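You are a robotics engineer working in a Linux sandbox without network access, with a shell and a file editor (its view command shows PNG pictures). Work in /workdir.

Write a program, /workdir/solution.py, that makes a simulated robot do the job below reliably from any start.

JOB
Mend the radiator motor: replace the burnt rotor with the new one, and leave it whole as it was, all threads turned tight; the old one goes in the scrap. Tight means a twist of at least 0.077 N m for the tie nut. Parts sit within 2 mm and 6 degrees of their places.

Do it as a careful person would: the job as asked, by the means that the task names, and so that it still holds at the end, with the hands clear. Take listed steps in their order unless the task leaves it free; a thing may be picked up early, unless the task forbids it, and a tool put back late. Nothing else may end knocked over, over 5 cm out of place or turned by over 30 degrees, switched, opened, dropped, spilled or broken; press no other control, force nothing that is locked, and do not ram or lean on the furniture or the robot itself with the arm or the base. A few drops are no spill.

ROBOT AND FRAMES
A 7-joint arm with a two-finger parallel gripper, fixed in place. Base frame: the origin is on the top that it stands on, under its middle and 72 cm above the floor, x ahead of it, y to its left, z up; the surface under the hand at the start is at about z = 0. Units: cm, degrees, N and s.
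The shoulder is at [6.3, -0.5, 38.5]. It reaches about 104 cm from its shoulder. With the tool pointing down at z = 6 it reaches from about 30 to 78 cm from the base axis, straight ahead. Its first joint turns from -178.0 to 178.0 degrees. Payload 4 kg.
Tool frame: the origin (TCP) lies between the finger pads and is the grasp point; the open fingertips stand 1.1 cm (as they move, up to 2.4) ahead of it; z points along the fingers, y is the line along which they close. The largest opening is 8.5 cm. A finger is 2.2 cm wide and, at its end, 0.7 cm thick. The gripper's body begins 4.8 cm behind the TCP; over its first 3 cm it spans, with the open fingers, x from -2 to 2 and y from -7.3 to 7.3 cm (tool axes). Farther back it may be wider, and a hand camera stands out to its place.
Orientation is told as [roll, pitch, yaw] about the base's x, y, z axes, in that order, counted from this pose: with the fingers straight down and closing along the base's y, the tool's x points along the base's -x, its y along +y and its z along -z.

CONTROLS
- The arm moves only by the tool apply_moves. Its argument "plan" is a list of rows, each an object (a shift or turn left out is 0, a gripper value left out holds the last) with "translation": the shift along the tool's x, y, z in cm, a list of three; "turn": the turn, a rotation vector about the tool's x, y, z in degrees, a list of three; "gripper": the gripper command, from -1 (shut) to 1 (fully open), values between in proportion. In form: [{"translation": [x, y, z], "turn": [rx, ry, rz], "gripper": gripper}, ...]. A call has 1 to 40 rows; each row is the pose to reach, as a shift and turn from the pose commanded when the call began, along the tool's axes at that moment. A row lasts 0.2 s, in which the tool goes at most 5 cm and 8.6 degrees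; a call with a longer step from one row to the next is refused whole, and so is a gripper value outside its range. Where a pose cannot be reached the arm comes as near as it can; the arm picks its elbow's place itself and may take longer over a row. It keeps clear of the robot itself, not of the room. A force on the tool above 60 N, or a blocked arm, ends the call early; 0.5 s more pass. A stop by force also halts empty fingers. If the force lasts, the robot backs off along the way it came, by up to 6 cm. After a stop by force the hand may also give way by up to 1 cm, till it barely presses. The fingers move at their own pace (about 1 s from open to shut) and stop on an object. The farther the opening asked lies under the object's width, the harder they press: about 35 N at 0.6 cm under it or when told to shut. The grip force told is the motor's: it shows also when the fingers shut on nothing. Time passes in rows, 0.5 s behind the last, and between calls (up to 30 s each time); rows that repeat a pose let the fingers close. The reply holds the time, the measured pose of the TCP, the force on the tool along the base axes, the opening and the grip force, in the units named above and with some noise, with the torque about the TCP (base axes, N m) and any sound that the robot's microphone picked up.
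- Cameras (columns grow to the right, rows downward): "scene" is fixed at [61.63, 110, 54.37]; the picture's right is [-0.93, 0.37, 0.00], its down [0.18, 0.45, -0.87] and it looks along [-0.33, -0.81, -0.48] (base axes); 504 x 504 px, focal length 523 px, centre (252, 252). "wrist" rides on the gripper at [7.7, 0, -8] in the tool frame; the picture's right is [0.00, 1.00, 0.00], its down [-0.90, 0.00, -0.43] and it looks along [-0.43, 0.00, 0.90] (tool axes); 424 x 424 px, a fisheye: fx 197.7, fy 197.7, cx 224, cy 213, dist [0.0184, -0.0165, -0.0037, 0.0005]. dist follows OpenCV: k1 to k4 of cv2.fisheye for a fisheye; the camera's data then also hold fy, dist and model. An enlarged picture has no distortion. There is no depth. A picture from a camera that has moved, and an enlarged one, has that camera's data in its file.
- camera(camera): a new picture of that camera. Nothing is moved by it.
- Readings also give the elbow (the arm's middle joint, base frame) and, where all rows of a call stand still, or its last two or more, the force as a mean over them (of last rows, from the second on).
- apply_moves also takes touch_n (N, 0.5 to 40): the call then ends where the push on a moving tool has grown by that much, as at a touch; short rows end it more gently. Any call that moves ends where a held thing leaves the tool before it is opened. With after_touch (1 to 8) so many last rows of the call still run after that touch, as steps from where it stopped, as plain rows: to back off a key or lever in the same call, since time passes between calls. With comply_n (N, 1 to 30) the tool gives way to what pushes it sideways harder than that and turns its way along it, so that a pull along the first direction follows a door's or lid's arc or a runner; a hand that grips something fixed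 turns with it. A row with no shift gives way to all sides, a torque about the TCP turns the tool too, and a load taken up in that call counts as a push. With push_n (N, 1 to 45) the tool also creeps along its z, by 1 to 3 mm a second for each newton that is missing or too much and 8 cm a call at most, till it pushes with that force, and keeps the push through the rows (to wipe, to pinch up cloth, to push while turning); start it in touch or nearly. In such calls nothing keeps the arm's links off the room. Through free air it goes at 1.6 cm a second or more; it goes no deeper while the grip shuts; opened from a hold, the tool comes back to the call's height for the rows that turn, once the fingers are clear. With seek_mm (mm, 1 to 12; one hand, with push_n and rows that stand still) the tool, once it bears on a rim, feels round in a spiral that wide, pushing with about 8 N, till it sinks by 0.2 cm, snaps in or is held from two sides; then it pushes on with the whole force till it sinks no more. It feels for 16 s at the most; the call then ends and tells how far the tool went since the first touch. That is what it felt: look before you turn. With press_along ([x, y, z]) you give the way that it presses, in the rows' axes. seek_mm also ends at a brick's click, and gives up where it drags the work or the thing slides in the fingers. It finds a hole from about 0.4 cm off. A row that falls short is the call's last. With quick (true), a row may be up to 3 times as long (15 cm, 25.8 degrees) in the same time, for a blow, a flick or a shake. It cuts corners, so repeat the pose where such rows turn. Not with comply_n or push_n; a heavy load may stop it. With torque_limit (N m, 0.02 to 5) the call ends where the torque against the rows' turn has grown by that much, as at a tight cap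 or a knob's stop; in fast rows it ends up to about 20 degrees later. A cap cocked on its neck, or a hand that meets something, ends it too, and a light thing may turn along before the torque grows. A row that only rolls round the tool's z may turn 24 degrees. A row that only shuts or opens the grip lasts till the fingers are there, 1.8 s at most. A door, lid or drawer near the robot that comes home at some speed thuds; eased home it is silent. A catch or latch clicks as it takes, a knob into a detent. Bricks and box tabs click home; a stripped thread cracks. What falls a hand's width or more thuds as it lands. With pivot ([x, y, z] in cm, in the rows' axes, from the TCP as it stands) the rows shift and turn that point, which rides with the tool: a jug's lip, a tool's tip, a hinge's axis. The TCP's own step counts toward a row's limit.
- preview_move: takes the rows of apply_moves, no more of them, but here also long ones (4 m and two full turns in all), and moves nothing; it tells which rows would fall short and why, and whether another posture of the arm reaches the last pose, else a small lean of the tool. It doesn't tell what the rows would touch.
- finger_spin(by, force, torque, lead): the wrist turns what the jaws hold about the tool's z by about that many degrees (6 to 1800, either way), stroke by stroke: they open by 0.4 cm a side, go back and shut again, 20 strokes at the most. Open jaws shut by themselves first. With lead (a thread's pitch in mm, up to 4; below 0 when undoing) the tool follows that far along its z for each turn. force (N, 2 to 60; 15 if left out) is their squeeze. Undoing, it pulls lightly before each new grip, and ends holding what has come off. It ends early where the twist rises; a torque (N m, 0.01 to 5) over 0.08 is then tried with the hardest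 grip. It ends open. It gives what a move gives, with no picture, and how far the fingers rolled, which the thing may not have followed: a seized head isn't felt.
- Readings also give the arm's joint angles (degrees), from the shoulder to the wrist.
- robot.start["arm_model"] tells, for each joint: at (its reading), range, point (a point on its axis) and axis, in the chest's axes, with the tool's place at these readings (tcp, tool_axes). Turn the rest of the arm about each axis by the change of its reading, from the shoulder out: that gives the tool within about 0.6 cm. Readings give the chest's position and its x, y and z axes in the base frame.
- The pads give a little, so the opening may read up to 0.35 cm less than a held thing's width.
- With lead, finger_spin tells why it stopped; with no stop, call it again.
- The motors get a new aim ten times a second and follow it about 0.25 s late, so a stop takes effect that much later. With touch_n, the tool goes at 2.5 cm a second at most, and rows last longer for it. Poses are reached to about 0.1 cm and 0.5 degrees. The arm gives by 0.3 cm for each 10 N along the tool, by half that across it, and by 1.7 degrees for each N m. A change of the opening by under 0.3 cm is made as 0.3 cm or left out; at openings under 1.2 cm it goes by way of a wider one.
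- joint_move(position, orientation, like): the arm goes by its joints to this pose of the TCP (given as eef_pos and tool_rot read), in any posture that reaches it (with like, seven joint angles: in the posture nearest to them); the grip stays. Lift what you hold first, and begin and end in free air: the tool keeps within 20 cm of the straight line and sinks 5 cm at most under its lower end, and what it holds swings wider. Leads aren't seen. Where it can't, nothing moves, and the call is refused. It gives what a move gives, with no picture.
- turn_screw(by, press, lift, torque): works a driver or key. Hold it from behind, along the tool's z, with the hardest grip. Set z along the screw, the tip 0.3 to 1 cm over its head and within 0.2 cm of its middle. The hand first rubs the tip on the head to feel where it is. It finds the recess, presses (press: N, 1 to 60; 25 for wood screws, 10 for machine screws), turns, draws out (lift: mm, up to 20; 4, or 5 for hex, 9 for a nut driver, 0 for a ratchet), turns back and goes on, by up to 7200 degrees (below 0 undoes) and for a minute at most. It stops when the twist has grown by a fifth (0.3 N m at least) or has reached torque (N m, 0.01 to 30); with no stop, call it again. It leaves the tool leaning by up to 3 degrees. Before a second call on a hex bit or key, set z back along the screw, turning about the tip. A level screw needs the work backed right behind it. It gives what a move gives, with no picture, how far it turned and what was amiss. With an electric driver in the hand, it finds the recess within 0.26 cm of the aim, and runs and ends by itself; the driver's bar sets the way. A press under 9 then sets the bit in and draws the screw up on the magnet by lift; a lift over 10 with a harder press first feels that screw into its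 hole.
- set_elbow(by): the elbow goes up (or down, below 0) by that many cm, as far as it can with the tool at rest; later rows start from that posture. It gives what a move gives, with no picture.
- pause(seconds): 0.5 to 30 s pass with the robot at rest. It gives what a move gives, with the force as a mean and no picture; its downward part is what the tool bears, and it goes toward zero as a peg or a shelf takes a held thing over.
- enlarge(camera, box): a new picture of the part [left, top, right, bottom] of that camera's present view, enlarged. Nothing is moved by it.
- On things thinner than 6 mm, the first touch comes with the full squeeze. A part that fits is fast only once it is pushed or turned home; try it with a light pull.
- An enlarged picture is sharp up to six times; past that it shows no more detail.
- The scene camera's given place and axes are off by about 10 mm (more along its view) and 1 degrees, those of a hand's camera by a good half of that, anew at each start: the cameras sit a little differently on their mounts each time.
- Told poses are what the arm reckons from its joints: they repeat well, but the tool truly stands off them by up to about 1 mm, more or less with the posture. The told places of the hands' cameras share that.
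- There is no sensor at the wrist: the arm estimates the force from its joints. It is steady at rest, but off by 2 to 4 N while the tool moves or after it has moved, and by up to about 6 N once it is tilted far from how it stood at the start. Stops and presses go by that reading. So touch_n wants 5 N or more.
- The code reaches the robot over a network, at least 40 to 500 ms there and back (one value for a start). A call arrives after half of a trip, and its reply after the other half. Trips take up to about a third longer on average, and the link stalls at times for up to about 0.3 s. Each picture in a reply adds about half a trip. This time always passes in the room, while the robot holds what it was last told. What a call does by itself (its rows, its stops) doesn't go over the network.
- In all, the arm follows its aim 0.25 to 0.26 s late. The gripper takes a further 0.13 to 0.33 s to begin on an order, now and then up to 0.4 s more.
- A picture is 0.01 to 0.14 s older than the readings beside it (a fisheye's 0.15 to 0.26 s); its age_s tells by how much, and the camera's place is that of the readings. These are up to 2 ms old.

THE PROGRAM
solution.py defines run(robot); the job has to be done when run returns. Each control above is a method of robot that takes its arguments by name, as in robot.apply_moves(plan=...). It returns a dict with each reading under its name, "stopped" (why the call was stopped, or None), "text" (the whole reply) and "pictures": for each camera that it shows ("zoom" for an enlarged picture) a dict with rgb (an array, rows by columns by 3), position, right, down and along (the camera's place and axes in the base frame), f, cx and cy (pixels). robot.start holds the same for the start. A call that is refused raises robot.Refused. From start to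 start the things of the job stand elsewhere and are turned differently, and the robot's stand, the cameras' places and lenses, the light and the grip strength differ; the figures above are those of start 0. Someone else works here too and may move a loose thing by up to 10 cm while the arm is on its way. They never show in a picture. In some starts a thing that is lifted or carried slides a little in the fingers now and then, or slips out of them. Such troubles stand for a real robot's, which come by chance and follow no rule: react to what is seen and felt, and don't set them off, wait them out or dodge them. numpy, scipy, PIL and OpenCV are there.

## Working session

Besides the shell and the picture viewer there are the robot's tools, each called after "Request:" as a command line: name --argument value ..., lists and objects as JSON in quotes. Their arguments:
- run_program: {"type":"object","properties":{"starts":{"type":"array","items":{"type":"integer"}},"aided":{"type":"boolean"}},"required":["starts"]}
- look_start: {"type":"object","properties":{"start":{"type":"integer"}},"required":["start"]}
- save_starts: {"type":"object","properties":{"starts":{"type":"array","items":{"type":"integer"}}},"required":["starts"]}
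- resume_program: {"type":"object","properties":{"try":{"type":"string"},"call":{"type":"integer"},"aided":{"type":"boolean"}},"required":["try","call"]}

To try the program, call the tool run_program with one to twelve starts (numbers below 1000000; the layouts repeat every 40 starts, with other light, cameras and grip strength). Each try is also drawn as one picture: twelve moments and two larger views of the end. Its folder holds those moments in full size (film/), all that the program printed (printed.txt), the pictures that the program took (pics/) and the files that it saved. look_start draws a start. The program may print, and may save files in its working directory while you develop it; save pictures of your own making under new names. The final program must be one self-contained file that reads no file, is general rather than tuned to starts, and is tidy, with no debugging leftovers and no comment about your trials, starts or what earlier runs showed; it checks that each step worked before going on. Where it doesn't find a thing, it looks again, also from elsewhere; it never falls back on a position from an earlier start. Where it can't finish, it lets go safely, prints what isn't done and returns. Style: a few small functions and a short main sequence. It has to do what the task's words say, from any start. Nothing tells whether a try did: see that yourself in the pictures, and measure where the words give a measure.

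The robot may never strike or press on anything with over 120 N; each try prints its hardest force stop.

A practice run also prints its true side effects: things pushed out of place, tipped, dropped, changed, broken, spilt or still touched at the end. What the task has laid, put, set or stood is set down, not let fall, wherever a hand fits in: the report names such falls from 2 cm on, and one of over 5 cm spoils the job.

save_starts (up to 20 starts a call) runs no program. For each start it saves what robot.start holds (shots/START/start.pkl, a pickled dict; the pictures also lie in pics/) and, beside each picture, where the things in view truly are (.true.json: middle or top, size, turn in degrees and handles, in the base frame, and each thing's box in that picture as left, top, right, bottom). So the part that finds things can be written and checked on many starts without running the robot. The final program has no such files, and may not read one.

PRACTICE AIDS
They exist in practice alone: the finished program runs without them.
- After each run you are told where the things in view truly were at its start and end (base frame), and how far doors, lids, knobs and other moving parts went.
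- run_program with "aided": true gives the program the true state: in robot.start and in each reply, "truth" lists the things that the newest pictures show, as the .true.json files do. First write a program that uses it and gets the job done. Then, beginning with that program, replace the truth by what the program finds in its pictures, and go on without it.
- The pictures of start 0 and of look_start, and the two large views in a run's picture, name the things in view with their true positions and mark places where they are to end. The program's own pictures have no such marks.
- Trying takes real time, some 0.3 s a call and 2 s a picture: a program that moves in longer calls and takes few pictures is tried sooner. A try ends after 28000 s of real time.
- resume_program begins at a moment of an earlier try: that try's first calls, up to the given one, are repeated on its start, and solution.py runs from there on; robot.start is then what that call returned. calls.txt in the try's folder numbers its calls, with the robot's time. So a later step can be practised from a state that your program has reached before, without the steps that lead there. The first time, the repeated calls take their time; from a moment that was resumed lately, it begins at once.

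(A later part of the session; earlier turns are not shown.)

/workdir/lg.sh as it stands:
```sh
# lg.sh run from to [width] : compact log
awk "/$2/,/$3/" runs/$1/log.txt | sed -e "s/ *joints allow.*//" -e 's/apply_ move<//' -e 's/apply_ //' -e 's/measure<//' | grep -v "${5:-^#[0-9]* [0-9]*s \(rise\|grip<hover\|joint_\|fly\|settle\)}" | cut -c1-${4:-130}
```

```bash
cd /workdir && sh lg.sh 024_start18 "===== park spacer" "^#258 " 170 "^#[0-9]* [0-9]*s enlarg" | head -70; echo; sh lg.sh 024_start27 "===== fit spacer" "^#432 " 170 "zzz" | head -70
```

```text
===== park spacer real 490
#154 609s rise<fly m[-12.34 -9.88 19.94] y90.1 t0.1 F[-1 1 0] w8.51 q[-1 -57] 
#155 612s joint_ fly<take_survey<park m[-0.03 0.03 38.08] y90.1 t0.1 F[-1 -0 0] w8.51 q[-0 -72] 
#156 613s fly<take_survey m[-0.05 -0.00 38.00] y90.1 t0.0 F[-1 -0 0] w8.51 q[-1 -72] 
#158 615s grip<hover<locate m[-0.05 -0.00 38.00] y90.1 t0.0 F[-1 -0 0] w3.38 q[-1 -72] 
#159 617s joint_ fly<hover<locate m[-0.07 2.52 19.89] y90.1 t0.0 F[-1 1 0] w3.38 q[-1 -75] 
#160 619s approach<fly m[0.05 2.49 17.81] y90.1 t0.0 F[-1 -0 0] w3.38 q[-1 -75] 
   RECOG spacer fit 0.89 m[0.01 -0.02 10.77] y-0.0 t0.0 white spacer err[0.07 -0.05 -0.03] dyaw0.0 ttilt0
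#162 620s grip<straddle<pick m[0.05 2.49 17.79] y90.1 t0.0 F[-1 0 0] w3.38 q[-1 -75] 
#163 622s approach<straddle m[0.02 -0.02 15.05] y90.1 t0.0 F[-1 -1 1] w3.38 q[-1 -73] 
#164 624s approach<straddle m[0.08 -0.05 13.43] y90.1 t0.0 F[-1 -0 1] w3.38 q[-1 -73] 
#165 626s grip<pick<park m[0.07 -0.05 13.43] y90.1 t0.0 F[-1 -1 1] w1.79 q[-1 -73] 
#166 628s pick<park m[0.01 -0.02 15.92] y90.1 t0.0 F[-1 -1 -1] w1.79 q[-1 -73] 
#168 629s follow<carry m[-0.02 -0.00 17.08] y90.1 t0.0 F[-2 -0 -0] w1.79 q[-1 -73] 
#169 631s follow<carry m[-9.94 9.21 17.07] y90.1 t0.0 F[-1 2 0] w1.79 q[-0 -80] 
#170 632s follow<carry m[-9.91 9.19 5.13] y90.1 t0.0 F[-2 0 0] w1.79 q[0 -80] 
#171 634s lower<set_aside m[-9.92 9.15 3.46] y90.1 t0.0 F[-2 -1 -0] w1.79 q[0 -80] 
#172 636s lower<set_aside m[-9.92 9.17 2.62] y90.1 t0.0 F[-1 -0 1] w1.79 q[0 -79] stopped in row 9: TOUCH
#173 638s grip<let_go<set_aside m[-9.92 9.17 2.62] y90.1 t0.0 F[-1 -0 0] w3.38 q[0 -79] 
#174 639s let_go<set_aside m[-9.91 9.17 4.22] y90.1 t0.0 F[-2 -2 -2] w3.38 q[0 -79] 
#175 641s rise<hover m[-9.93 9.17 19.95] y90.1 t0.1 F[-2 0 -1] w3.38 q[1 -79] 
#176 642s grip<hover<locate m[-9.93 9.17 19.90] y90.1 t0.0 F[-2 0 -1] w3.34 q[1 -79] 
#177 644s joint_ fly<hover<locate m[-9.97 10.17 19.93] y90.1 t14.9 F[-0 0 -1] w3.38 q[-0 -59] 
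#178 650s approach<fly m[-10.00 10.19 7.70] y90.1 t14.9 F[0 -2 2] w3.38 q[-4 -53] 
   RECOG spacer fit 0.00 m[-8.25 7.86 0.48] y94.9 t90.0 white spacer err[9.45 -3.57 -0.02] dyaw89.0 ttilt0
#180 652s rise<fly m[-9.96 10.16 19.95] y90.1 t14.8 F[-1 -0 -2] w3.38 q[-1 -59] 
#181 654s joint_ fly<take_survey<search m[-0.03 -0.04 37.98] y89.8 t0.2 F[-3 0 -0] w3.34 q[1 -72] 
#182 655s fly<take_survey m[-0.03 -0.01 38.02] y89.9 t0.2 F[-3 0 -0] w3.34 q[1 -72] 
   RECOG spacer fit 0.76 m[-17.80 11.00 -0.42] y0.1 t0.0 white spacer err[-0.15 0.07 -0.42] dyaw-5.9 ttilt0
   RECOG spacer fit 0.00 m[17.04 10.87 0.49] y-46.1 t90.0 white spacer
   RECOG spacer fit 0.39 m[17.19 15.64 0.53] y58.1 t90.0 white spacer
   RECOG spacer fit 0.37 m[6.12 6.64 11.30] y70.9 t90.0 white spacer
   RECOG spacer fit 0.00 m[-7.95 5.99 1.33] y-88.0 t90.0 white spacer err[9.69 -4.44 0.83] dyaw86.0 ttilt0
   RECOG spacer fit 0.00 m[-7.42 -6.59 1.30] y91.6 t90.0 white spacer
   RECOG spacer fit 0.17 m[16.97 8.95 0.50] y45.4 t90.0 white spacer
   RECOG spacer fit 0.00 m[7.14 -6.58 1.30] y-91.0 t90.0 white spacer
   RECOG spacer fit 0.00 m[-7.96 6.00 1.32] y-87.4 t90.0 white spacer err[9.67 -4.43 0.82] dyaw86.7 ttilt0
   RECOG spacer fit 0.65 m[-7.46 2.23 1.28] y54.5 t90.0 white spacer err[10.48 -8.29 0.78] dyaw48.6 ttilt0
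#210 662s grip<hover<locate m[-0.03 -0.01 38.02] y89.9 t0.2 F[-3 0 -0] w3.34 q[1 -72] 
#211 664s joint_ fly<hover<locate m[-7.47 2.28 19.87] y54.4 t28.1 F[-0 1 -1] w3.34 q[-0 -61] 
#212 668s approach<fly m[-7.20 2.57 12.89] y55.1 t27.9 F[-0 -1 -1] w3.34 q[-4 -54] stopped in row 17: TOUCH
PRINT park: the hand met something on its way
#213 670s grip m[-7.71 3.05 12.78] y54.8 t27.9 F[-4 -9 0] w4.75 q[-4 -54] 
#214 671s rise<fly m[-7.26 2.61 19.94] y55.0 t27.9 F[1 -0 0] w4.86 q[-1 -61] 
#215 674s joint_ fly<take_survey<park m[0.00 -0.03 38.05] y90.0 t0.2 F[-2 -0 1] w4.86 q[1 -72] 
#216 675s fly<take_survey m[0.00 -0.00 38.03] y90.0 t0.2 F[-2 -0 1] w4.86 q[1 -72] 
#218 677s grip<hover<locate m[-0.01 -0.00 38.03] y90.0 t0.2 F[-2 -0 1] w3.34 q[1 -72] 
#219 679s joint_ fly<hover<locate m[-9.98 10.18 19.92] y89.9 t14.9 F[-0 1 -1] w3.34 q[-1 -59] 
#220 685s approach<fly m[-10.01 10.17 7.72] y89.9 t14.9 F[-1 0 0] w3.34 q[-4 -53] 
   RECOG spacer fit 0.00 m[-8.49 7.78 0.49] y90.3 t90.0 white spacer
#222 687s rise<fly m[-9.97 10.17 19.91] y89.9 t14.8 F[-1 -0 0] w3.34 q[-1 -59] 
#223 690s joint_ fly<take_survey<search m[0.02 0.01 38.01] y90.3 t0.2 F[-3 0 -0] w3.34 q[0 -72] 
#224 691s fly<take_survey m[0.01 0.01 38.01] y90.3 t0.3 F[-3 -0 -0] w3.34 q[0 -72] 
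   RECOG spacer fit 0.00 m[-7.99 6.04 1.31] y-87.8 t90.0 white spacer err[9.65 -4.40 0.81] dyaw86.2 ttilt0
   RECOG spacer fit 0.41 m[17.18 15.71 0.53] y63.4 t90.0 white spacer
   RECOG spacer fit 0.36 m[5.63 6.84 11.32] y72.3 t90.0 white spacer
   RECOG spacer fit 0.28 m[17.22 11.24 0.50] y-52.1 t90.0 white spacer
   RECOG spacer fit 0.76 m[-17.89 11.09 -0.56] y0.1 t0.0 white spacer err[-0.23 0.16 -0.56] dyaw-5.9 ttilt0
   RECOG spacer fit 0.29 m[11.69 4.17 0.50] y-33.9 t90.0 white spacer
   RECOG spacer fit 0.00 m[7.06 -6.55 1.30] y-91.1 t90.0 white spacer
   RECOG spacer fit 0.00 m[-7.29 -6.54 1.30] y91.3 t90.0 white spacer
   RECOG spacer fit 0.00 m[7.37 -6.54 1.30] y-90.9 t90.0 white spacer
   RECOG spacer fit 0.00 m[-7.99 6.02 1.34] y-87.6 t90.0 white spacer err[9.64 -4.41 0.84] dyaw86.4 ttilt0
   RECOG spacer fit 0.61 m[-7.49 2.25 1.28] y54.5 t90.0 white spacer err[10.46 -8.27 0.78] dyaw48.5 ttilt0
#253 698s grip<hover<locate m[0.01 0.01 38.01] y90.3 t0.2 F[-3 0 -0] w3.34 q[0 -72] 
#254 700s joint_ fly<hover<locate m[-7.48 2.33 19.92] y54.7 t28.0 F[0 -0 0] w3.34 q[-2 -62] 
#255 704s approach<fly m[-7.25 2.59 12.89] y55.3 t28.1 F[-0 -0 0] w3.34 q[-5 -54] stopped in row 17: TOUCH
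PRINT park: the hand met something on its way
#256 706s grip m[-7.75 3.02 12.86] y54.9 t28.2 F[-5 -8 1] w4.75 q[-5 -54] 
#257 707s rise<fly m[-7.29 2.58 19.95] y55.3 t28.1 F[-1 -1 1] w4.86 q[-2 -62] 

===== fit spacer real 688
#315 836s rise<fly m[-0.03 2.46 19.95] y89.9 t0.1 F[0 -2 1] w8.48 q[1 -57] 
#316 839s joint_ fly<take_survey<insert m[-0.01 -0.05 37.97] y89.9 t0.1 F[-0 -1 -1] w8.48 q[1 -55] 
#317 840s fly<take_survey m[0.00 -0.03 37.92] y89.9 t0.1 F[-0 -1 -1] w8.48 q[1 -55] 
#319 842s grip<hover<locate m[0.00 -0.03 37.97] y89.9 t0.1 F[-0 -1 -1] w3.46 q[1 -55] 
#320 844s joint_ fly<hover<locate m[20.48 8.88 19.89] y70.0 t14.9 F[2 -0 1] w3.46 q[-1 -79] 
#321 850s approach<fly m[20.40 8.89 7.64] y70.0 t14.9 F[1 -1 1] w3.46 q[-2 -75] 
   RECOG spacer fit 0.83 m[20.15 7.98 -0.03] y-0.0 t0.0 white spacer err[0.02 0.06 -0.03] dyaw0.1 ttilt0
#323 852s grip<straddle<pick m[20.41 8.88 7.66] y70.0 t14.9 F[1 -1 1] w3.46 q[-2 -75] 
#324 854s approach<straddle m[19.83 7.31 4.42] y70.0 t14.9 F[2 -1 1] w3.46 q[-2 -73] 
#325 856s approach<straddle m[20.03 7.68 2.81] y70.0 t14.9 F[1 -2 2] w3.46 q[-2 -73] 
#326 858s grip<pick<insert m[20.02 7.68 2.82] y70.0 t14.9 F[1 -2 2] w1.82 q[-2 -73] 
#327 858s pick<insert m[20.01 7.68 3.34] y70.0 t14.9 F[1 -2 2] w1.82 q[-2 -73] 
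#329 861s follow<carry m[20.00 7.67 17.02] y70.0 t14.9 F[1 -2 1] w1.82 q[-1 -77] 
#330 862s follow<carry m[15.08 10.10 17.11] y70.0 t14.9 F[2 -1 1] w1.82 q[-2 -75] 
#331 864s follow<carry m[15.05 10.09 5.37] y69.9 t14.9 F[2 -0 0] w1.82 q[-3 -71] 
#332 865s lower<set_aside m[15.09 10.08 3.66] y70.0 t14.9 F[1 -1 2] w1.82 q[-3 -70] 
#333 868s lower<set_aside m[15.12 10.06 2.82] y70.0 t14.9 F[1 -2 8] w1.82 q[-3 -70] 
#334 869s grip<let_go<set_aside m[15.10 10.07 2.81] y70.0 t14.9 F[1 -1 2] w3.43 q[-3 -70] 
#335 871s let_go<set_aside m[14.94 9.72 4.18] y70.0 t14.9 F[1 -1 1] w3.43 q[-3 -70] 
#336 872s rise<hover m[14.91 9.72 19.93] y70.0 t14.9 F[2 -0 1] w3.43 q[-1 -75] 
#337 873s grip<hover<locate m[14.91 9.69 19.87] y70.0 t14.9 F[2 -0 1] w3.43 q[-1 -75] 
#338 875s joint_ fly<hover<locate m[15.28 9.91 19.88] y90.0 t28.0 F[2 -1 2] w3.43 q[-1 -52] 
#339 881s approach<fly m[15.22 9.89 7.88] y89.9 t28.0 F[1 -2 2] w3.43 q[-2 -47] 
   RECOG spacer fit 0.75 m[15.23 10.88 0.40] y-91.3 t90.0 white spacer err[0.01 1.05 -0.10] dyaw88.8 ttilt0
#341 883s rise<fly m[15.21 9.92 19.96] y90.0 t27.9 F[1 -2 2] w3.43 q[-2 -52] 
#342 885s joint_ fly<take_survey<park m[-0.01 0.02 38.04] y90.1 t0.4 F[-0 -0 -0] w3.43 q[-0 -55] 
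#343 886s fly<take_survey m[0.00 0.03 38.02] y90.1 t0.3 F[-1 -0 -0] w3.43 q[-0 -55] 
#345 887s joint_ fly<take_survey<search m[0.00 0.03 38.03] y90.1 t0.3 F[-0 -0 -0] w3.43 q[-0 -55] 
#346 888s fly<take_survey m[0.00 0.03 38.03] y90.1 t0.3 F[-0 -0 -0] w3.43 q[-0 -55] 
   RECOG spacer fit 0.00 m[1.78 2.20 1.31] y-8.6 t90.0 white spacer
   RECOG spacer fit 0.00 m[-3.69 3.30 1.31] y-165.0 t90.0 white spacer
   RECOG spacer fit 0.50 m[3.68 2.03 1.30] y-12.1 t90.0 white spacer
   RECOG spacer fit 0.55 m[27.60 -2.62 0.51] y-71.9 t90.0 white spacer
   RECOG spacer fit 0.00 m[1.15 3.40 1.29] y-119.3 t90.0 white spacer
   RECOG spacer fit 0.31 m[0.70 -0.64 0.80] y-91.3 t0.0 white spacer
   RECOG spacer fit 0.00 m[-2.67 -0.19 1.31] y-159.9 t90.0 white spacer
   RECOG spacer fit 0.71 m[15.29 10.40 -0.24] y-91.3 t0.0 white spacer err[0.06 0.08 -0.24] dyaw88.8 ttilt0
   RECOG spacer fit 0.28 m[0.91 -0.70 1.70] y-91.3 t0.0 white spacer
   RECOG spacer fit 0.00 m[-8.84 5.37 1.33] y0.5 t90.0 white spacer
   RECOG spacer fit 0.00 m[-8.82 5.33 1.32] y0.4 t90.0 white spacer
   RECOG spacer fit 0.67 m[1.11 -0.74 11.29] y-20.8 t90.0 white spacer
#376 896s grip<hover<locate m[0.00 0.03 38.03] y90.1 t0.3 F[-0 -0 -0] w3.43 q[-0 -55] 
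#377 898s joint_ fly<hover<locate m[15.51 11.39 19.90] y78.9 t14.9 F[0 -1 1] w3.43 q[-1 -69] 
#378 903s approach<fly m[15.46 11.36 7.42] y78.9 t14.9 F[1 -0 2] w3.43 q[-2 -65] 
   RECOG spacer fit 0.76 m[15.19 10.35 -0.02] y-91.3 t0.0 white spacer err[-0.04 0.02 -0.02] dyaw88.8 ttilt0
#380 906s rise<fly m[15.42 11.33 19.93] y78.7 t14.9 F[0 -2 1] w3.43 q[-1 -69] 
#381 907s joint_ fly<straddle<pick m[14.97 8.95 19.88] y78.8 t27.9 F[2 -1 1] w3.43 q[-0 -57] 
#382 914s approach<fly m[14.90 9.03 4.30] y78.8 t27.8 F[2 -1 3] w3.43 q[-2 -50] 
#383 915s grip<straddle<pick m[14.90 9.02 4.32] y78.8 t27.8 F[2 -1 3] w3.43 q[-2 -50] 
#384 916s approach<straddle m[14.89 9.03 4.31] y78.8 t27.8 F[2 -1 3] w3.43 q[-2 -50] 
#385 918s approach<straddle m[15.07 9.73 2.92] y78.8 t27.8 F[2 -2 2] w3.43 q[-2 -50] 
#386 920s grip<pick<park m[15.07 9.72 2.92] y78.8 t27.8 F[2 -2 2] w0.0 q[-2 -50] 
PRINT fit: the fingers did not close on the spacer
#387 921s grip m[15.07 9.72 2.92] y78.8 t27.8 F[2 -2 2] w1.49 q[-2 -50] 
#388 923s rise<fly m[15.09 9.74 19.96] y78.7 t27.8 F[1 -2 2] w1.49 q[-2 -58] 
#389 925s joint_ fly<take_survey<insert m[-0.02 -0.02 38.00] y90.1 t0.2 F[-0 1 1] w1.49 q[-0 -55] 
#390 926s fly<take_survey m[0.00 -0.01 37.98] y90.1 t0.1 F[-0 1 1] w1.49 q[-0 -55] 
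#392 928s grip<hover<locate m[0.00 -0.01 37.97] y90.1 t0.1 F[-0 1 1] w3.4 q[-0 -55] 
#393 930s joint_ fly<hover<locate m[15.09 9.95 19.89] y78.7 t27.8 F[2 -1 2] w3.4 q[-1 -58] 
#394 936s approach<fly m[15.11 9.90 7.87] y78.7 t27.8 F[3 -1 2] w3.4 q[-2 -52] 
   RECOG spacer fit 0.00 m[15.30 10.72 0.46] y-162.3 t90.0 white spacer
#396 938s rise<fly m[15.08 9.93 19.94] y78.7 t27.8 F[1 -1 1] w3.4 q[-1 -58] 
#397 940s joint_ fly<take_survey<search m[-0.03 -0.01 38.01] y90.1 t0.1 F[0 -1 1] w3.4 q[0 -55] 
#398 941s fly<take_survey m[0.00 0.00 37.96] y90.1 t0.3 F[0 -1 1] w3.4 q[0 -55] 
   RECOG spacer fit 0.00 m[1.76 2.11 1.32] y-6.2 t90.0 white spacer
   RECOG spacer fit 0.81 m[-3.11 0.98 1.29] y-159.2 t90.0 white spacer
   RECOG spacer fit 0.68 m[20.84 9.39 -0.15] y-91.3 t0.0 white spacer err[0.11 0.07 -0.15] dyaw-89.2 ttilt0
   RECOG spacer fit 0.67 m[1.83 2.31 1.30] y-8.2 t90.0 white spacer
   RECOG spacer fit 0.35 m[-0.62 -0.71 1.70] y-91.3 t0.0 white spacer
```

```bash
cd /workdir && sh lg.sh 024_start1 "===== screw_on first" "^#723 " 150 "^#[0-9]* [0-9]*s \(rise\|grip<hover\|fly<take\|joint_ fly<take\)\|RECOG.*fit 0.[0-3]" | cut -c1-140 | head -130
```

```text
===== screw_on first tie nut real 833
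#373 1078s joint_ fly<hover<locate m[1.86 -10.04 19.88] y97.5 t0.1 F[-1 2 -0] w2.84 q[-0 -53] 
#374 1084s approach<fly m[1.85 -10.02 7.00] y97.5 t0.0 F[1 2 -0] w2.84 q[-0 -53] 
   RECOG first tie nut fit 0.81 m[2.13 -12.50 0.01] y128.0 t0.0 tie nut err[-0.07 -0.11 0.01] dyaw0.8 ttilt0
#376 1087s grip<straddle<pick m[1.84 -10.03 7.02] y97.5 t0.1 F[1 2 -0] w2.84 q[-0 -53] 
#377 1090s approach<straddle m[2.08 -12.53 4.31] y98.0 t0.1 F[0 0 -1] w2.84 q[-0 -50] 
#378 1092s approach<straddle m[2.12 -12.50 2.68] y98.0 t0.1 F[-0 2 -1] w2.84 q[-0 -50] 
#379 1094s grip<pick<insert m[2.12 -12.49 2.69] y98.0 t0.1 F[-0 2 -1] w1.19 q[-0 -50] 
#380 1095s pick<insert m[2.12 -12.52 3.21] y98.0 t0.1 F[-1 2 0] w1.19 q[-0 -50] 
#382 1098s follow<carry m[2.12 -12.50 17.12] y98.0 t0.1 F[0 2 -1] w1.19 q[-0 -50] 
#383 1100s follow<carry m[5.71 0.01 17.07] y89.8 t0.0 F[1 2 -2] w1.19 q[2 -69] 
#384 1101s follow<carry m[5.71 0.00 17.08] y89.8 t0.0 F[1 2 -2] w1.19 q[2 -69] 
   HELD first tie nut [0.41 -0.08 -3.08] moved [0.42 -0.07 -0.40] turned [-0.1 -4.1 -0.3] share 0.77 tie nut err[0.04 0.25 -0.40] dyaw0.3 tt
#386 1104s insert<screw_on m[5.64 -0.17 17.09] y90.3 t3.9 F[-0 1 -0] w1.19 q[4 -71] 
#387 1105s insert<screw_on m[5.65 -0.19 16.86] y90.3 t3.9 F[0 2 0] w1.19 q[4 -71] 
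#388 1108s lower<insert m[5.69 -0.19 16.00] y90.3 t3.9 F[-1 0 2] w1.19 q[4 -71] 
#389 1129s finger twist<screw_on m[5.78 -0.08 15.67] y160.1 t4.2 F[-0 2 -2] w0.0 q[-11 -10] the grip shut on nothing heard: thud fingers rol
#392 1137s joint_ fly<hover<locate m[5.79 2.48 19.95] y90.1 t0.2 F[1 2 -1] w2.81 q[0 -72] 
#393 1138s fly<hover m[5.79 2.47 19.96] y90.2 t0.2 F[1 2 -1] w2.81 q[0 -72] 
   RECOG first tie nut fit 0.63 m[16.18 7.66 0.37] y71.0 t90.0 tie nut err[0.00 -0.09 -0.23] dyaw29.8 ttilt90
   RECOG first tie nut fit 0.52 m[22.92 18.47 0.47] y-27.8 t90.0 tie nut err[6.46 11.43 -0.13] dyaw-9.1 ttilt90
   RECOG first tie nut fit 0.72 m[16.43 7.83 0.07] y71.7 t90.0 tie nut err[0.26 0.08 -0.53] dyaw-29.5 ttilt90
   RECOG first tie nut fit 0.60 m[16.10 7.57 0.59] y71.4 t90.0 tie nut err[-0.08 -0.19 -0.01] dyaw-29.8 ttilt90
   RECOG first tie nut fit 0.64 m[23.73 19.72 0.51] y-47.0 t90.0 tie nut err[7.37 12.80 -0.09] dyaw-28.2 ttilt90
#473 1217s joint_ fly<hover<locate m[23.08 20.41 19.90] y-47.3 t28.0 F[-1 3 -0] w2.81 q[-2 113] 
#474 1223s approach<fly m[23.13 20.37 7.84] y-46.8 t28.0 F[0 2 -0] w2.81 q[-0 107] 
#478 1238s joint_ fly<hover<locate m[15.82 6.68 19.89] y71.7 t28.1 F[-0 2 -0] w2.81 q[-2 -82] 
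#479 1245s approach<fly m[15.79 6.68 7.88] y71.2 t28.2 F[-1 3 0] w2.81 q[-2 -77] 
   RECOG first tie nut fit 0.88 m[16.19 7.65 0.55] y71.1 t90.0 tie nut err[0.01 -0.10 -0.05] dyaw29.9 ttilt90
#481 1247s grip<straddle<screw_on m[15.79 6.68 7.90] y71.2 t28.2 F[-1 3 0] w2.81 q[-2 -77] 
#482 1250s approach<straddle m[15.51 5.83 4.33] y71.2 t28.2 F[-0 3 -0] w2.81 q[-2 -76] 
#483 1252s approach<straddle m[15.84 6.56 2.84] y71.2 t28.2 F[1 3 -1] w2.81 q[-2 -76] 
#484 1271s finger twist<screw_on m[16.33 5.94 3.41] y95.7 t27.8 F[-0 2 -0] w0.0 q[-4 -56] the grip shut on nothing fingers rolled: 37.0 stro
#487 1278s joint_ fly<hover<locate m[15.83 6.72 19.89] y71.4 t27.7 F[-0 2 -1] w2.81 q[-2 -82] 
#488 1284s approach<fly m[15.89 6.78 8.04] y71.4 t27.8 F[-1 3 -1] w2.81 q[-3 -77] 
   RECOG first tie nut fit 0.86 m[17.41 7.39 0.58] y35.5 t90.0 tie nut err[-0.01 -0.08 -0.02] dyaw-29.8 ttilt90
#491 1290s joint_ fly<straddle<screw_on m[16.40 6.72 19.91] y35.4 t15.0 F[0 4 -2] w2.81 q[1 -122] 
#492 1297s approach<fly m[16.53 6.72 4.73] y35.4 t14.1 F[-2 4 4] w2.81 q[1 -119] 
#493 1298s grip<straddle<screw_on m[16.51 6.72 4.72] y35.4 t14.1 F[-2 4 4] w2.81 q[1 -119] 
#494 1300s approach<straddle m[16.51 6.72 4.72] y35.4 t14.1 F[-2 4 4] w2.81 q[1 -119] 
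#495 1301s approach<straddle m[16.59 6.73 4.44] y35.3 t13.6 F[-1 2 -2] w2.81 q[1 -120] stopped in row 3: TOUCH
PRINT screw_on: the hand met something on its way
#496 1303s grip m[16.68 6.74 4.57] y35.3 t14.1 F[-1 3 -1] w4.28 q[1 -119] 
#502 1319s joint_ fly<hover<locate m[17.82 7.67 19.89] y35.3 t15.1 F[-0 3 1] w2.81 q[2 -123] 
#503 1325s approach<fly m[17.81 7.67 7.69] y35.4 t15.1 F[1 2 -1] w2.81 q[1 -120] 
   RECOG first tie nut fit 0.76 m[24.07 9.42 0.25] y43.7 t90.0 tie nut err[0.10 -0.13 -0.35] dyaw-29.5 ttilt90
   RECOG first tie nut fit 0.75 m[24.24 9.56 0.15] y45.5 t90.0 tie nut err[0.28 -0.01 -0.45] dyaw-27.8 ttilt90
   RECOG first tie nut fit 0.56 m[23.97 9.37 0.50] y44.9 t90.0 tie nut err[0.00 -0.19 -0.10] dyaw-28.4 ttilt90
#586 1401s joint_ fly<hover<locate m[23.31 8.68 19.99] y45.0 t28.0 F[-1 3 -1] w2.81 q[0 -109] 
#587 1407s approach<fly m[23.34 8.74 7.82] y44.6 t27.9 F[-1 3 -1] w2.81 q[-1 -104] 
   RECOG first tie nut fit 0.86 m[24.00 9.42 0.56] y42.9 t90.0 tie nut err[0.02 -0.13 -0.04] dyaw29.6 ttilt90
#589 1410s grip<straddle<pick m[23.32 8.74 7.79] y44.6 t27.9 F[-1 3 -1] w2.81 q[-1 -104] 
#590 1412s approach<straddle m[22.65 8.10 4.35] y42.6 t27.9 F[1 3 -1] w2.81 q[-2 -103] 
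#591 1414s approach<straddle m[23.14 8.65 2.85] y42.6 t27.9 F[1 3 -1] w2.81 q[-1 -104] 
#592 1416s grip<pick<insert m[23.16 8.64 2.90] y42.6 t27.9 F[1 3 -0] w1.4 q[-1 -104] 
#593 1418s pick<insert m[23.15 8.65 3.35] y42.6 t27.9 F[-1 3 -2] w1.4 q[-1 -104] 
#595 1421s follow<carry m[23.14 8.63 17.08] y42.6 t27.9 F[1 4 -1] w1.4 q[-0 -109] 
#596 1423s follow<carry m[11.08 17.15 17.11] y42.6 t27.9 F[-1 4 0] w1.4 q[-6 -99] 
#597 1425s follow<carry m[11.13 17.18 5.14] y42.9 t28.0 F[-2 3 -1] w1.4 q[-11 -91] 
#598 1427s lower<set_aside m[11.14 17.19 3.36] y42.9 t28.0 F[-0 2 -1] w1.4 q[-12 -90] 
#599 1430s lower<set_aside m[11.13 17.11 2.93] y42.8 t28.0 F[1 3 0] w1.4 q[-12 -89] stopped in row 7: TOUCH
#600 1432s lower<set_aside m[11.16 17.13 2.93] y42.9 t28.0 F[1 3 0] w1.4 q[-12 -89] stopped in row 5: TOUCH
#601 1434s lower<set_aside m[11.21 17.13 2.90] y42.9 t28.1 F[1 -1 10] w1.4 q[-12 -89] 
#602 1436s grip<let_go<set_aside m[11.18 17.12 2.90] y42.8 t28.0 F[1 3 -0] w2.77 q[-12 -89] 
#603 1438s let_go<set_aside m[10.54 16.62 3.68] y42.8 t28.0 F[-0 3 -1] w2.77 q[-12 -89] 
#606 1444s joint_ fly<hover<locate m[11.63 20.08 19.85] y91.4 t0.1 F[-0 2 -1] w2.77 q[1 -86] 
#607 1451s approach<fly m[11.62 20.09 6.96] y91.3 t0.1 F[-1 3 -1] w2.77 q[1 -86] 
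   RECOG first tie nut fit 0.72 m[12.04 17.82 0.65] y-135.9 t90.0 tie nut err[0.01 -0.19 0.05] dyaw29.9 ttilt90
#614 1463s joint_ fly<hover<locate m[11.35 17.12 19.91] y44.0 t27.9 F[-0 3 -1] w2.77 q[-0 -97] 
#615 1469s approach<fly m[11.33 17.18 7.95] y44.0 t27.9 F[0 4 1] w2.77 q[-5 -88] 
   RECOG first tie nut fit 0.77 m[12.08 17.91 0.39] y-135.4 t90.0 tie nut err[0.06 -0.10 -0.21] dyaw-29.6 ttilt90
   RECOG first tie nut fit 0.79 m[12.12 17.98 0.25] y-136.3 t90.0 tie nut err[0.08 -0.03 -0.35] dyaw29.5 ttilt90
   RECOG first tie nut fit 0.78 m[12.10 17.93 0.32] y-136.2 t90.0 tie nut err[0.07 -0.07 -0.28] dyaw29.6 ttilt90
   RECOG first tie nut fit 0.74 m[12.17 18.02 0.13] y-135.8 t90.0 tie nut err[0.14 0.01 -0.47] dyaw29.9 ttilt90
   RECOG first tie nut fit 0.79 m[12.28 18.13 0.13] y-136.2 t90.0 tie nut err[0.24 0.13 -0.47] dyaw29.5 ttilt90
   RECOG first tie nut fit 0.82 m[12.18 17.97 0.34] y-138.8 t90.0 tie nut err[0.13 -0.02 -0.26] dyaw27.0 ttilt90
   RECOG first tie nut fit 0.82 m[12.51 18.47 -0.33] y-136.3 t90.0 tie nut err[0.47 0.47 -0.93] dyaw29.4 ttilt90
   RECOG first tie nut fit 0.79 m[12.47 18.38 -0.22] y-137.0 t90.0 tie nut err[0.43 0.38 -0.82] dyaw28.8 ttilt90
   RECOG first tie nut fit 0.68 m[12.04 17.85 0.40] y-135.0 t90.0 tie nut err[0.01 -0.17 -0.20] dyaw-29.3 ttilt90
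   RECOG first tie nut fit 0.66 m[12.06 17.83 0.39] y-136.4 t90.0 tie nut err[0.03 -0.18 -0.21] dyaw29.4 ttilt90
   RECOG first tie nut fit 0.69 m[12.04 17.82 0.43] y-134.5 t90.0 tie nut err[0.02 -0.19 -0.17] dyaw-28.7 ttilt90
   RECOG first tie nut fit 0.66 m[12.15 18.00 -0.07] y-135.3 t90.0 tie nut err[0.12 -0.01 -0.67] dyaw-29.6 ttilt90
#705 1551s joint_ fly<hover<locate m[13.04 18.80 19.87] y45.6 t0.1 F[-1 2 -1] w2.77 q[2 -131] 
#706 1558s approach<fly m[13.03 18.82 6.83] y45.6 t0.1 F[-2 3 -1] w2.77 q[0 -131] 
   RECOG first tie nut fit 0.85 m[12.05 17.82 0.61] y-135.8 t90.0 tie nut err[0.01 -0.18 0.01] dyaw29.9 ttilt90
#708 1560s grip<straddle<pick m[13.03 18.82 6.85] y45.6 t0.1 F[-2 2 -1] w2.77 q[0 -131] 
#709 1563s approach<straddle m[11.31 17.04 4.32] y44.2 t0.1 F[-1 2 -2] w2.77 q[1 -131] 
#710 1565s approach<straddle m[11.23 17.08 2.69] y44.2 t0.1 F[-2 1 -1] w2.77 q[1 -131] 
#711 1567s grip<pick<park m[11.24 17.08 2.71] y44.2 t0.1 F[-2 1 -1] w1.37 q[1 -131] 
#712 1568s pick<park m[11.29 17.01 3.20] y44.2 t0.1 F[-1 2 -1] w1.37 q[1 -131] 
PREVIEW would fall short: row 5, 6 (row 5: joint 4 at its end (1 is at the shoulder); short by 5.2 cm and 40.0 degrees; another posture of t
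PREVIEW would fall short: row 4, 5, 6 (row 4: joint 4, 6 at its end (1 is at the shoulder); short by 2.7 cm and 7.0 degrees; another posture
PREVIEW would fall short: row 6, 7 (row 6: joint 4 at its end (1 is at the shoulder); short by 0.6 cm and 158.0 degrees; another posture of 
#717 1573s follow<carry m[11.28 17.04 17.08] y44.1 t0.1 F[-2 5 0] w1.37 q[1 -131] 
#718 1575s follow<carry m[-1.18 10.98 17.12] y51.7 t16.6 F[-1 3 -1] w1.37 q[6 -129] 
#719 1577s follow<carry m[-13.57 4.95 17.09] y59.1 t33.1 F[-1 1 -2] w1.37 q[14 -132] 
#720 1579s follow<carry m[-25.95 -1.04 17.09] y66.5 t49.4 F[-1 2 -1] w1.37 q[26 -149] 
#721 1580s set_el follow<carry<set_aside m[-25.96 -1.13 17.11] y66.5 t49.3 F[-1 2 -1] w1.37 q[21 -153]  out of reach, approached as far as t
#722 1583s follow<carry m[-36.28 -6.07 16.86] y71.0 t62.3 F[-2 2 -0] w1.37 q[54 -174] ELBOW44 stopped in row 4: the arm was blocked (forearm
PRINT LEANT move<follow<carry ['the forearm leant on something, up to 52 N']
PRINT screw_on: the arm did not reach its goal (stopped in row 4: the arm was blocked (forearm on something outside); the commanded pose is 
PREVIEW would fall short: row 2, 3, 4, 5, 8 (row 2: joint 4 at its end (1 is at the shoulder); short by 7.2 cm and 43.0 degrees; another pos
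PREVIEW would fall short: row 2 (row 2: joint 4 at its end (1 is at the shoulder); short by 6.9 cm and 0.0 degrees; another posture of the a
#726 1586s follow<carry m[-36.41 -6.17 17.02] y71.1 t62.4 F[-2 2 -1] w1.37 q[54 -174] ELBOW44  the forearm leant on something, up to 18 N
PRINT LEANT move<follow<carry ['the forearm leant on something, up to 18 N']
#727 1588s follow<carry m[-35.56 -6.30 16.93] y69.7 t60.9 F[-0 2 -0] w1.37 q[56 -174] ELBOW44 stopped in row 2: the arm was blocked (forearm
PRINT LEANT move<follow<carry ['the forearm leant on something, up to 42 N']
PRINT screw_on: the arm did not reach its goal (stopped in row 2: the arm was blocked (forearm on something outside); the commanded pose is 
PREVIEW would fall short: row 2, 3, 4, 5, 8, 9 (row 2: joint 4 at its end (1 is at the shoulder); short by 7.3 cm and 43.0 degrees; another 
PREVIEW would fall short: row 2 (row 2: joint 4 at its end (1 is at the shoulder); short by 6.9 cm and 0.0 degrees; another posture of the a
#731 1592s follow<carry m[-35.62 -6.37 17.11] y70.1 t61.2 F[-1 3 -1] w1.37 q[56 -174] ELBOW44  the forearm leant on something, up to 27 N
PRINT LEANT move<follow<carry ['the forearm leant on something, up to 27 N']
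#732 1593s follow<carry m[-35.03 -6.62 17.04] y68.8 t60.4 F[-2 2 -1] w1.37 q[58 -174] ELBOW44 stopped in row 2: the arm was blocked (forearm
PRINT LEANT move<follow<carry ['the forearm leant on something, up to 45 N']
PRINT screw_on: the arm did not reach its goal (stopped in row 2: the arm was blocked (forearm on something outside); the commanded pose is 
PRINT screw_on: there is no room on the bench for the brush plate
===== clear_away real 1251
===== <lambda> real 1251
PRINT <lambda>: there is no room on the bench for the end cover
PRINT <lambda>: there is no room on the bench for the end cover
PRINT <lambda>: there is no room on the bench for the end cover
PRINT <lambda>: there is no room on the bench for the end cover
PRINT <lambda>: there is no room on the bench for the end cover
#733 1596s clear_away m[-35.23 -6.58 15.18] y67.1 t59.4 F[-1 4 -2] w1.37 q[57 -175] ELBOW44 stopped in row 6: the arm was blocked (forearm o
PRINT LEANT move<clear_away ['the forearm leant on something, up to 74 N']
PRINT clear_away: the arm did not reach its goal (stopped in row 6: the arm was blocked (forearm on something outside); the commanded pose i
===== <lambda> real 1254
PRINT <lambda>: there is no room on the bench for the end cover
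PRINT <lambda>: there is no room on the bench for the end cover
PRINT <lambda>: there is no room on the bench for the end cover
```

```bash
cd /workdir && sh lg.sh 024_start9 "^#625 " "^#930 " 150 "^#[0-9]* [0-9]*s \(rise\|grip<hover\|fly<take\|joint_\|grip<strad\|follow\)\|RECOG.*fit 0.[0-4]" | cut -c1-135 | head -90
```

```text
#626 1314s approach<fly m[12.61 -16.17 4.63] y163.9 t0.2 F[-0 -1 1] w2.77 q[1 2] 
#628 1316s approach<straddle m[12.63 -16.17 4.65] y163.9 t0.2 F[-0 -1 1] w2.77 q[1 2] 
#629 1318s approach<straddle m[12.64 -16.16 3.04] y163.9 t0.2 F[0 0 2] w2.77 q[1 2] 
#630 1334s finger twist<screw_on m[12.75 -16.19 3.61] y138.8 t0.1 F[1 -0 1] w0.0 q[6 -20] the grip shut on nothing fingers rolled: 21.0
PRINT screw_on: the arm did not reach its goal (stopped in row 2: the held thing left the tool; the commanded pose is now the measured 
#632 1337s grip m[12.71 -16.19 8.54] y138.8 t0.1 F[1 0 0] w1.48 q[6 -20] 
#639 1358s approach<fly m[10.21 -15.52 7.36] y163.7 t0.1 F[0 -1 2] w2.81 q[-1 1] 
   RECOG first tie nut fit 0.79 m[12.59 -15.87 0.61] y138.4 t90.0 tie nut err[0.15 -0.16 0.01] dyaw-29.7 ttilt90
#643 1375s approach<fly m[11.65 -15.02 4.47] y-41.5 t14.9 F[1 -1 0] w2.81 q[2 143] 
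#645 1377s approach<straddle m[11.65 -15.03 4.46] y-41.5 t14.9 F[1 -1 0] w2.81 q[2 143] 
#646 1379s approach<straddle m[12.00 -15.30 2.89] y-41.6 t14.9 F[0 -1 0] w2.81 q[2 143] 
#647 1380s grip<pick<insert m[12.00 -15.28 2.88] y-41.5 t14.9 F[0 -1 0] w1.41 q[2 143] 
#648 1382s pick<insert m[11.96 -15.28 3.38] y-41.5 t14.9 F[1 -1 -1] w1.41 q[2 143] 
PREVIEW would fall short: row 5, 6, 7 (row 5: joint 7 at its end (1 is at the shoulder); short by 0.3 cm and 96.0 degrees; another post
PREVIEW would fall short: row 6, 7, 8 (row 6: joint 7 at its end (1 is at the shoulder); short by 0.1 cm and 71.0 degrees; another post
PREVIEW would fall short: row 5, 6, 7 (row 5: joint 7 at its end (1 is at the shoulder); short by 0.2 cm and 106.0 degrees; another pos
#655 1388s set_el follow<carry<set_aside m[11.14 -14.34 17.12] y-91.4 t15.1 F[2 -1 0] w1.41 q[18 100]  out of reach, approached as far 
#657 1391s set_el follow<carry<set_aside m[10.36 -13.39 17.08] y-141.3 t14.9 F[2 0 -0] w1.41 q[21 55]  out of reach, approached as far 
#659 1395s set_el follow<carry<set_aside m[9.50 -12.44 17.09] y168.5 t15.0 F[1 -1 0] w1.41 q[8 6]  out of reach, approached as far as t
#661 1398s lower<set_aside m[9.52 -12.44 3.39] y168.6 t15.1 F[1 1 2] w1.41 q[8 6] 
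#662 1400s lower<set_aside m[9.55 -12.46 2.89] y168.6 t15.1 F[1 0 2] w1.41 q[8 6] stopped in row 8: TOUCH
#663 1402s lower<set_aside m[9.56 -12.46 2.89] y168.6 t15.1 F[1 1 1] w1.41 q[8 6] stopped in row 5: TOUCH
#664 1403s lower<set_aside m[9.59 -12.47 2.89] y168.6 t15.1 F[1 1 0] w1.41 q[8 6] stopped in row 5: TOUCH
#665 1405s grip<let_go<set_aside m[9.59 -12.47 2.88] y168.6 t15.1 F[1 1 0] w2.81 q[8 6] 
#666 1406s let_go<set_aside m[10.05 -12.58 4.42] y168.6 t15.0 F[0 0 -1] w2.81 q[8 6] 
#670 1418s approach<fly m[7.42 -10.70 7.01] y138.5 t0.1 F[2 -1 1] w2.81 q[1 -26] 
   RECOG first tie nut fit 0.83 m[9.00 -12.42 0.55] y168.5 t90.0 tie nut err[0.12 -0.11 -0.05] dyaw-29.6 ttilt90
#678 1437s approach<fly m[7.63 -12.13 6.93] y168.6 t0.1 F[0 1 2] w2.81 q[-2 3] 
   RECOG first tie nut fit 0.85 m[9.05 -12.37 0.56] y168.6 t90.0 tie nut err[0.16 -0.06 -0.04] dyaw-29.6 ttilt90
#681 1441s approach<straddle m[10.12 -12.59 4.27] y168.6 t0.1 F[-1 -1 0] w2.77 q[-1 3] 
#682 1443s approach<straddle m[10.14 -12.58 2.69] y168.6 t0.1 F[1 -1 1] w2.81 q[-1 3] 
#683 1444s grip<pick<park m[10.12 -12.58 2.67] y168.6 t0.1 F[1 -1 1] w1.37 q[-1 3] 
#684 1445s pick<park m[10.16 -12.57 3.18] y168.6 t0.1 F[2 0 -0] w1.37 q[-1 3] 
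#688 1452s set_el follow<carry<set_aside m[6.57 -9.66 17.11] y-144.4 t9.4 F[1 -0 -0] w1.37 q[-9 53]  out of reach, approached as far as
#690 1456s set_el follow<carry<set_aside m[2.98 -6.70 17.09] y-97.4 t18.7 F[1 0 -1] w1.37 q[-10 111]  out of reach, approached as far a
#692 1459s set_el follow<carry<set_aside m[-0.62 -3.81 17.06] y-50.2 t28.5 F[2 1 1] w1.37 q[-13 147]  out of reach, approached as far a
#698 1471s lower<set_aside m[-14.86 7.97 3.01] y138.3 t65.8 F[0 -3 2] w1.37 q[-23 152] 
#699 1474s lower<set_aside m[-14.85 7.93 2.22] y138.4 t66.0 F[0 -2 3] w1.37 q[-22 152] stopped in row 9: TOUCH the forearm leant on som
PRINT LEANT move<lower<set_aside ['the forearm leant on something, up to 5 N']
#700 1475s grip<let_go<set_aside m[-14.85 7.93 2.21] y138.4 t66.0 F[0 -2 2] w2.77 q[-22 152] 
#701 1476s let_go<set_aside m[-16.04 8.91 2.83] y138.3 t66.0 F[1 -2 -1] w2.77 q[-24 151] 
#707 1488s set_el follow<rise<hover m[-16.02 8.92 19.86] y-41.6 t32.9 F[0 0 -0] w2.77 q[-12 151]  out of reach, approached as far as th
#711 1496s set_el follow<rise<hover m[-16.02 8.90 19.89] y-176.7 t8.3 F[-0 -1 0] w2.77 q[24 16]  out of reach, approached as far as the
#713 1499s set_el follow<rise<hover m[-16.02 8.91 19.87] y138.7 t0.2 F[-0 1 0] w2.77 q[30 -27]  out of reach, approached as far as the 
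#716 1512s approach<fly m[-11.91 8.71 7.02] y48.5 t0.1 F[0 -1 1] w2.77 q[1 -136] 
   RECOG first tie nut fit 0.90 m[-13.75 6.95 0.00] y138.5 t0.0 tie nut err[0.10 -0.12 0.00] dyaw0.4 ttilt0
#721 1522s approach<fly m[-12.10 8.83 7.00] y48.5 t0.1 F[1 -1 1] w2.77 q[1 -136] 
   RECOG first tie nut fit 0.91 m[-13.75 6.96 0.02] y138.5 t0.0 tie nut err[0.10 -0.10 0.02] dyaw0.4 ttilt0
#724 1526s approach<straddle m[-13.79 7.00 4.28] y48.5 t0.1 F[2 1 1] w2.77 q[1 -134] 
#725 1528s approach<straddle m[-13.76 6.97 2.72] y48.5 t0.1 F[1 -1 2] w2.77 q[1 -134] 
#726 1530s grip<pick<insert m[-13.76 6.97 2.73] y48.5 t0.1 F[1 -1 2] w1.22 q[1 -134] 
#727 1531s pick<insert m[-13.80 6.98 3.19] y48.5 t0.1 F[1 -1 -2] w1.22 q[1 -134] 
   HELD first tie nut [0.30 -0.12 -3.15] moved [0.30 -0.11 -0.44] turned [0.1 -4.3 0.0] share 0.78 tie nut err[0.13 0.22 -0.36] dyaw-0.
#733 1537s insert<screw_on m[5.61 -0.08 17.20] y89.8 t4.6 F[1 1 -1] w1.22 q[-9 -98] 
#734 1538s insert<screw_on m[5.53 0.00 16.96] y89.9 t4.6 F[1 -1 1] w1.22 q[-9 -98] 
#735 1540s lower<insert m[5.55 -0.05 16.05] y89.8 t4.6 F[0 -1 5] w1.22 q[-9 -99] 
#736 1561s finger twist<screw_on m[5.40 -0.35 16.13] y160.2 t4.4 F[1 0 -0] w0.0 q[-10 -28] the grip shut on nothing fingers rolled: 110
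#740 1568s fly<hover m[5.68 2.48 20.52] y89.8 t0.1 F[2 -0 -1] w2.81 q[1 -88] 
   RECOG first tie nut fit 0.51 m[2.01 33.31 0.47] y-0.9 t90.0 tie nut err[-12.69 25.12 -0.03] dyaw0.0 ttilt0
   RECOG first tie nut fit 0.66 m[5.39 30.61 0.49] y-6.5 t90.0 tie nut err[-9.32 22.38 -0.01] dyaw-5.6 ttilt0
   RECOG first tie nut fit 0.50 m[-17.37 31.24 0.49] y20.4 t90.0 tie nut err[-32.10 23.24 -0.01] dyaw21.3 ttilt0
   RECOG first tie nut fit 0.62 m[22.58 19.71 0.45] y-34.4 t90.0 tie nut err[7.79 11.25 -0.05] dyaw26.5 ttilt0
   RECOG first tie nut fit 0.68 m[22.76 19.97 0.47] y-37.4 t90.0 tie nut err[7.95 11.49 -0.03] dyaw23.5 ttilt0
#775 1588s approach<fly m[6.06 2.07 15.68] y-178.9 t0.1 F[-0 -0 1] w2.81 q[-2 1] stopped in row 12: TOUCH
PRINT screw_on: the hand met something on its way
#776 1590s grip m[6.04 2.06 15.65] y-178.9 t0.1 F[0 0 -1] w4.29 q[-2 2]  heard: thud
#780 1599s fly<hover m[5.73 2.51 20.44] y90.0 t0.1 F[1 -1 1] w2.81 q[2 -88] 
   RECOG first tie nut fit 0.50 m[1.99 33.31 0.46] y-0.9 t90.0 tie nut err[-12.71 25.13 -0.04] dyaw0.0 ttilt0
   RECOG first tie nut fit 0.67 m[5.35 30.62 0.50] y-6.4 t90.0 tie nut err[-9.36 22.39 -0.00] dyaw-5.5 ttilt0
   RECOG first tie nut fit 0.56 m[22.40 19.54 0.46] y-31.7 t90.0 tie nut err[7.62 11.10 -0.04] dyaw29.2 ttilt0
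   RECOG first tie nut fit 0.64 m[22.56 19.74 0.43] y-34.0 t90.0 tie nut err[7.77 11.28 -0.07] dyaw26.9 ttilt0
   RECOG first tie nut fit 0.65 m[12.21 -2.73 0.58] y-14.9 t90.0 tie nut err[0.09 0.21 -0.02] dyaw-0.0 ttilt90
#836 1628s approach<fly m[10.90 -2.39 6.99] y165.2 t0.2 F[1 -0 2] w2.81 q[-1 -9] 
   RECOG first tie nut fit 0.84 m[12.91 -2.68 0.61] y-104.8 t90.0 tie nut err[0.17 -0.09 0.01] dyaw-29.9 ttilt90
#840 1642s approach<fly m[12.41 -4.48 4.37] y75.3 t27.7 F[-0 -1 1] w2.81 q[-1 -63] 
#842 1644s approach<straddle m[12.41 -4.48 4.39] y75.3 t27.7 F[-0 -1 1] w2.81 q[-1 -63] 
#843 1646s approach<straddle m[12.55 -3.78 2.99] y75.3 t27.7 F[-1 -4 2] w2.77 q[-1 -62] 
#844 1666s finger twist<screw_on m[12.84 -3.75 3.26] y156.2 t27.8 F[1 -0 0] w0.0 q[-18 6] the grip shut on nothing fingers rolled: 100.
#848 1680s approach<fly m[12.69 -3.59 7.89] y75.4 t27.9 F[-0 0 1] w2.81 q[-2 -66] 
   RECOG first tie nut fit 0.81 m[13.81 -2.49 0.62] y163.7 t90.0 tie nut err[0.09 -0.20 0.02] dyaw-6.4 ttilt90
#852 1693s approach<fly m[13.92 -2.52 4.30] y163.8 t0.2 F[1 1 1] w2.81 q[-1 -11] 
#854 1695s approach<straddle m[13.93 -2.51 4.32] y163.8 t0.1 F[0 1 1] w2.81 q[-1 -11] 
#855 1697s approach<straddle m[13.94 -2.52 2.69] y163.8 t0.2 F[1 -1 2] w2.81 q[-1 -11] 
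#856 1725s finger twist<screw_on m[13.97 -2.63 2.91] y-0.1 t1.3 F[1 1 -0] w2.17 q[32 -154] the twist at the wrist rose to the torque as
   RECOG first tie nut fit 0.50 m[-14.92 31.21 0.47] y-168.4 t90.0 tie nut err[-30.61 22.93 -0.03] dyaw12.5 ttilt0
   RECOG first tie nut fit 0.62 m[14.51 -2.00 0.43] y90.0 t90.0 tie nut err[0.20 -0.00 -0.17] dyaw-7.1 ttilt90
#913 1758s approach<fly m[14.53 -0.58 6.79] y89.9 t0.1 F[1 0 2] w2.77 q[1 -85] 
   RECOG first tie nut fit 0.85 m[14.50 -2.12 0.57] y89.8 t90.0 tie nut err[0.19 -0.12 -0.03] dyaw-7.3 ttilt90
#916 1761s approach<straddle m[14.91 -1.57 6.30] y90.3 t1.0 F[0 -2 3] w2.81 q[1 -84] stopped in row 7: TOUCH
PRINT screw_on: the hand met something on its way
```

```bash
cd /workdir && cat t22.py; ls runs | sed 's/_start.*//' | sort | uniq -c | tr '\n' ' '; grep -h HELD runs/02[0-4]*/log.txt | grep "nut\|spacer" | cut -c4-175 | awk '{print}' | grep -v "moved \[-*0.0. -*0.[01]. -*0.0.\]" | head -70
```

```text
from rec import *
import collections
PER={'tie nut':60,'end cover':180,'white spacer':0,'brush plate':180,'rotor':0}
S=collections.defaultdict(list)
for d in allrecs('016*')+allrecs('02[02]*'):
    if 'measure_in_hand' not in d['who'] or not d['fits']: continue
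    f=d['fits'][0]; name=f[1]
    if name not in PER or 'scrap' in d['who']: continue
    o=OUT[name]; near=Pose(f[2],f[3]); v=view(d); per=PER[name]
    t=tru(d,'new rotor' if name=='rotor' else name,near.place)
    if t is None: continue
    p0=match(v,o,near,0.9,4 if per else 0)[0]
    a=p0
    for _ in range(2): a,sa=refine(v,o,a,(0,0,5*bool(per)))
    b=p0
    for _ in range(2): b,sb=refine(v,o,b,(0.3,2.5,5*bool(per)))
    c=lambda p:(p@(UP*t['size'][2]/2)-t['centre'])@d['hand'].axes
    S[name].append((*c(near),*c(a),*c(b),sb-sa))
    if abs(c(near)[2])>0.15 or t['tilt']>1 or sb-sa>0.1: print(d['run'],d['n'],name,'near',c(near).round(2),'fixed',c(a).round(2),round(sa,2),'free',c(b).round(2),round(sb,2),'tilt',round(near.tilt,1),round(b.tilt,1),t['tilt'])
for k,v in S.items(): v=np.array(v); print(k,len(v),'\n mean',v.mean(0).round(2),'\n std ',v.std(0).round(2))
      1 002       1 004       1 005       1 006       1 007       1 008       1 009       1 010       1 011       1 012      12 013       2 014       4 015      12 016      12 017       1 018       4 019       2 020       1 021      12 022       1 023      12 024 HELD second tie nut [0.15 0.08 -2.85] moved [0.13 0.09 -0.15] turned [0.0 -1.3 0.2]
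HELD second tie nut [0.15 0.02 -2.86] moved [0.15 -0.00 -0.15] turned [0.1 -1.5 -0.4]
HELD second tie nut [0.17 -0.09 -2.84] moved [0.16 -0.04 -0.19] turned [0.3 -1.5 -0.4]
HELD spacer [0.05 -0.00 -2.79] moved [0.10 -0.08 -0.10] turned [-0.2 0.6 0.0]
HELD second tie nut [0.10 0.02 -2.74] moved [0.13 0.12 -0.02] turned [0.1 0.3 -0.0]
HELD second tie nut [0.15 0.10 -2.84] moved [0.20 0.08 -0.18] turned [-0.3 -1.5 0.3]
HELD first tie nut [-0.16 -0.02 -2.67] moved [-0.16 -0.04 -0.01] turned [-0.0 -0.0 -0.1]
HELD second tie nut [0.12 -0.10 -2.83] moved [0.16 -0.14 -0.15] turned [0.0 -1.7 -0.1]
HELD first tie nut [0.41 -0.08 -3.08] moved [0.42 -0.07 -0.40] turned [-0.1 -4.1 -0.3] share 0.77 tie nut err[0.04 0.25 -0.40] dyaw0.3 ttilt0
HELD first tie nut [0.13 -0.07 -2.84] moved [0.11 -0.11 -0.11] turned [-0.6 -1.1 -0.0] share 0.75 tie nut err[-0.01 0.22 -0.12] dyaw-0.1 ttilt0
HELD second tie nut [0.11 -0.04 -2.80] moved [0.13 -0.04 -0.13] turned [-0.1 -1.1 0.0] share 0.70 tie nut err[-0.04 0.29 -0.12] dyaw-0.2 ttilt0
HELD spacer [0.11 0.03 -2.71] moved [0.12 0.02 -0.04] turned [-0.2 0.4 -0.0] share 0.72 white spacer err[0.05 0.11 -0.07] dyaw-84.8 ttilt0
HELD first tie nut [0.21 0.01 -2.83] moved [0.22 -0.01 -0.22] turned [-0.1 -1.5 -0.3] share 0.74 tie nut err[0.04 0.23 -0.17] dyaw0.0 ttilt0
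HELD first tie nut [0.41 -0.12 -3.11] moved [0.45 -0.15 -0.44] turned [-0.1 -4.1 -0.4] share 0.78 tie nut err[0.18 0.26 -0.49] dyaw-0.4 ttilt0
HELD first tie nut [0.30 -0.12 -3.15] moved [0.30 -0.11 -0.44] turned [0.1 -4.3 0.0] share 0.78 tie nut err[0.13 0.22 -0.36] dyaw-0.1 ttilt0
```

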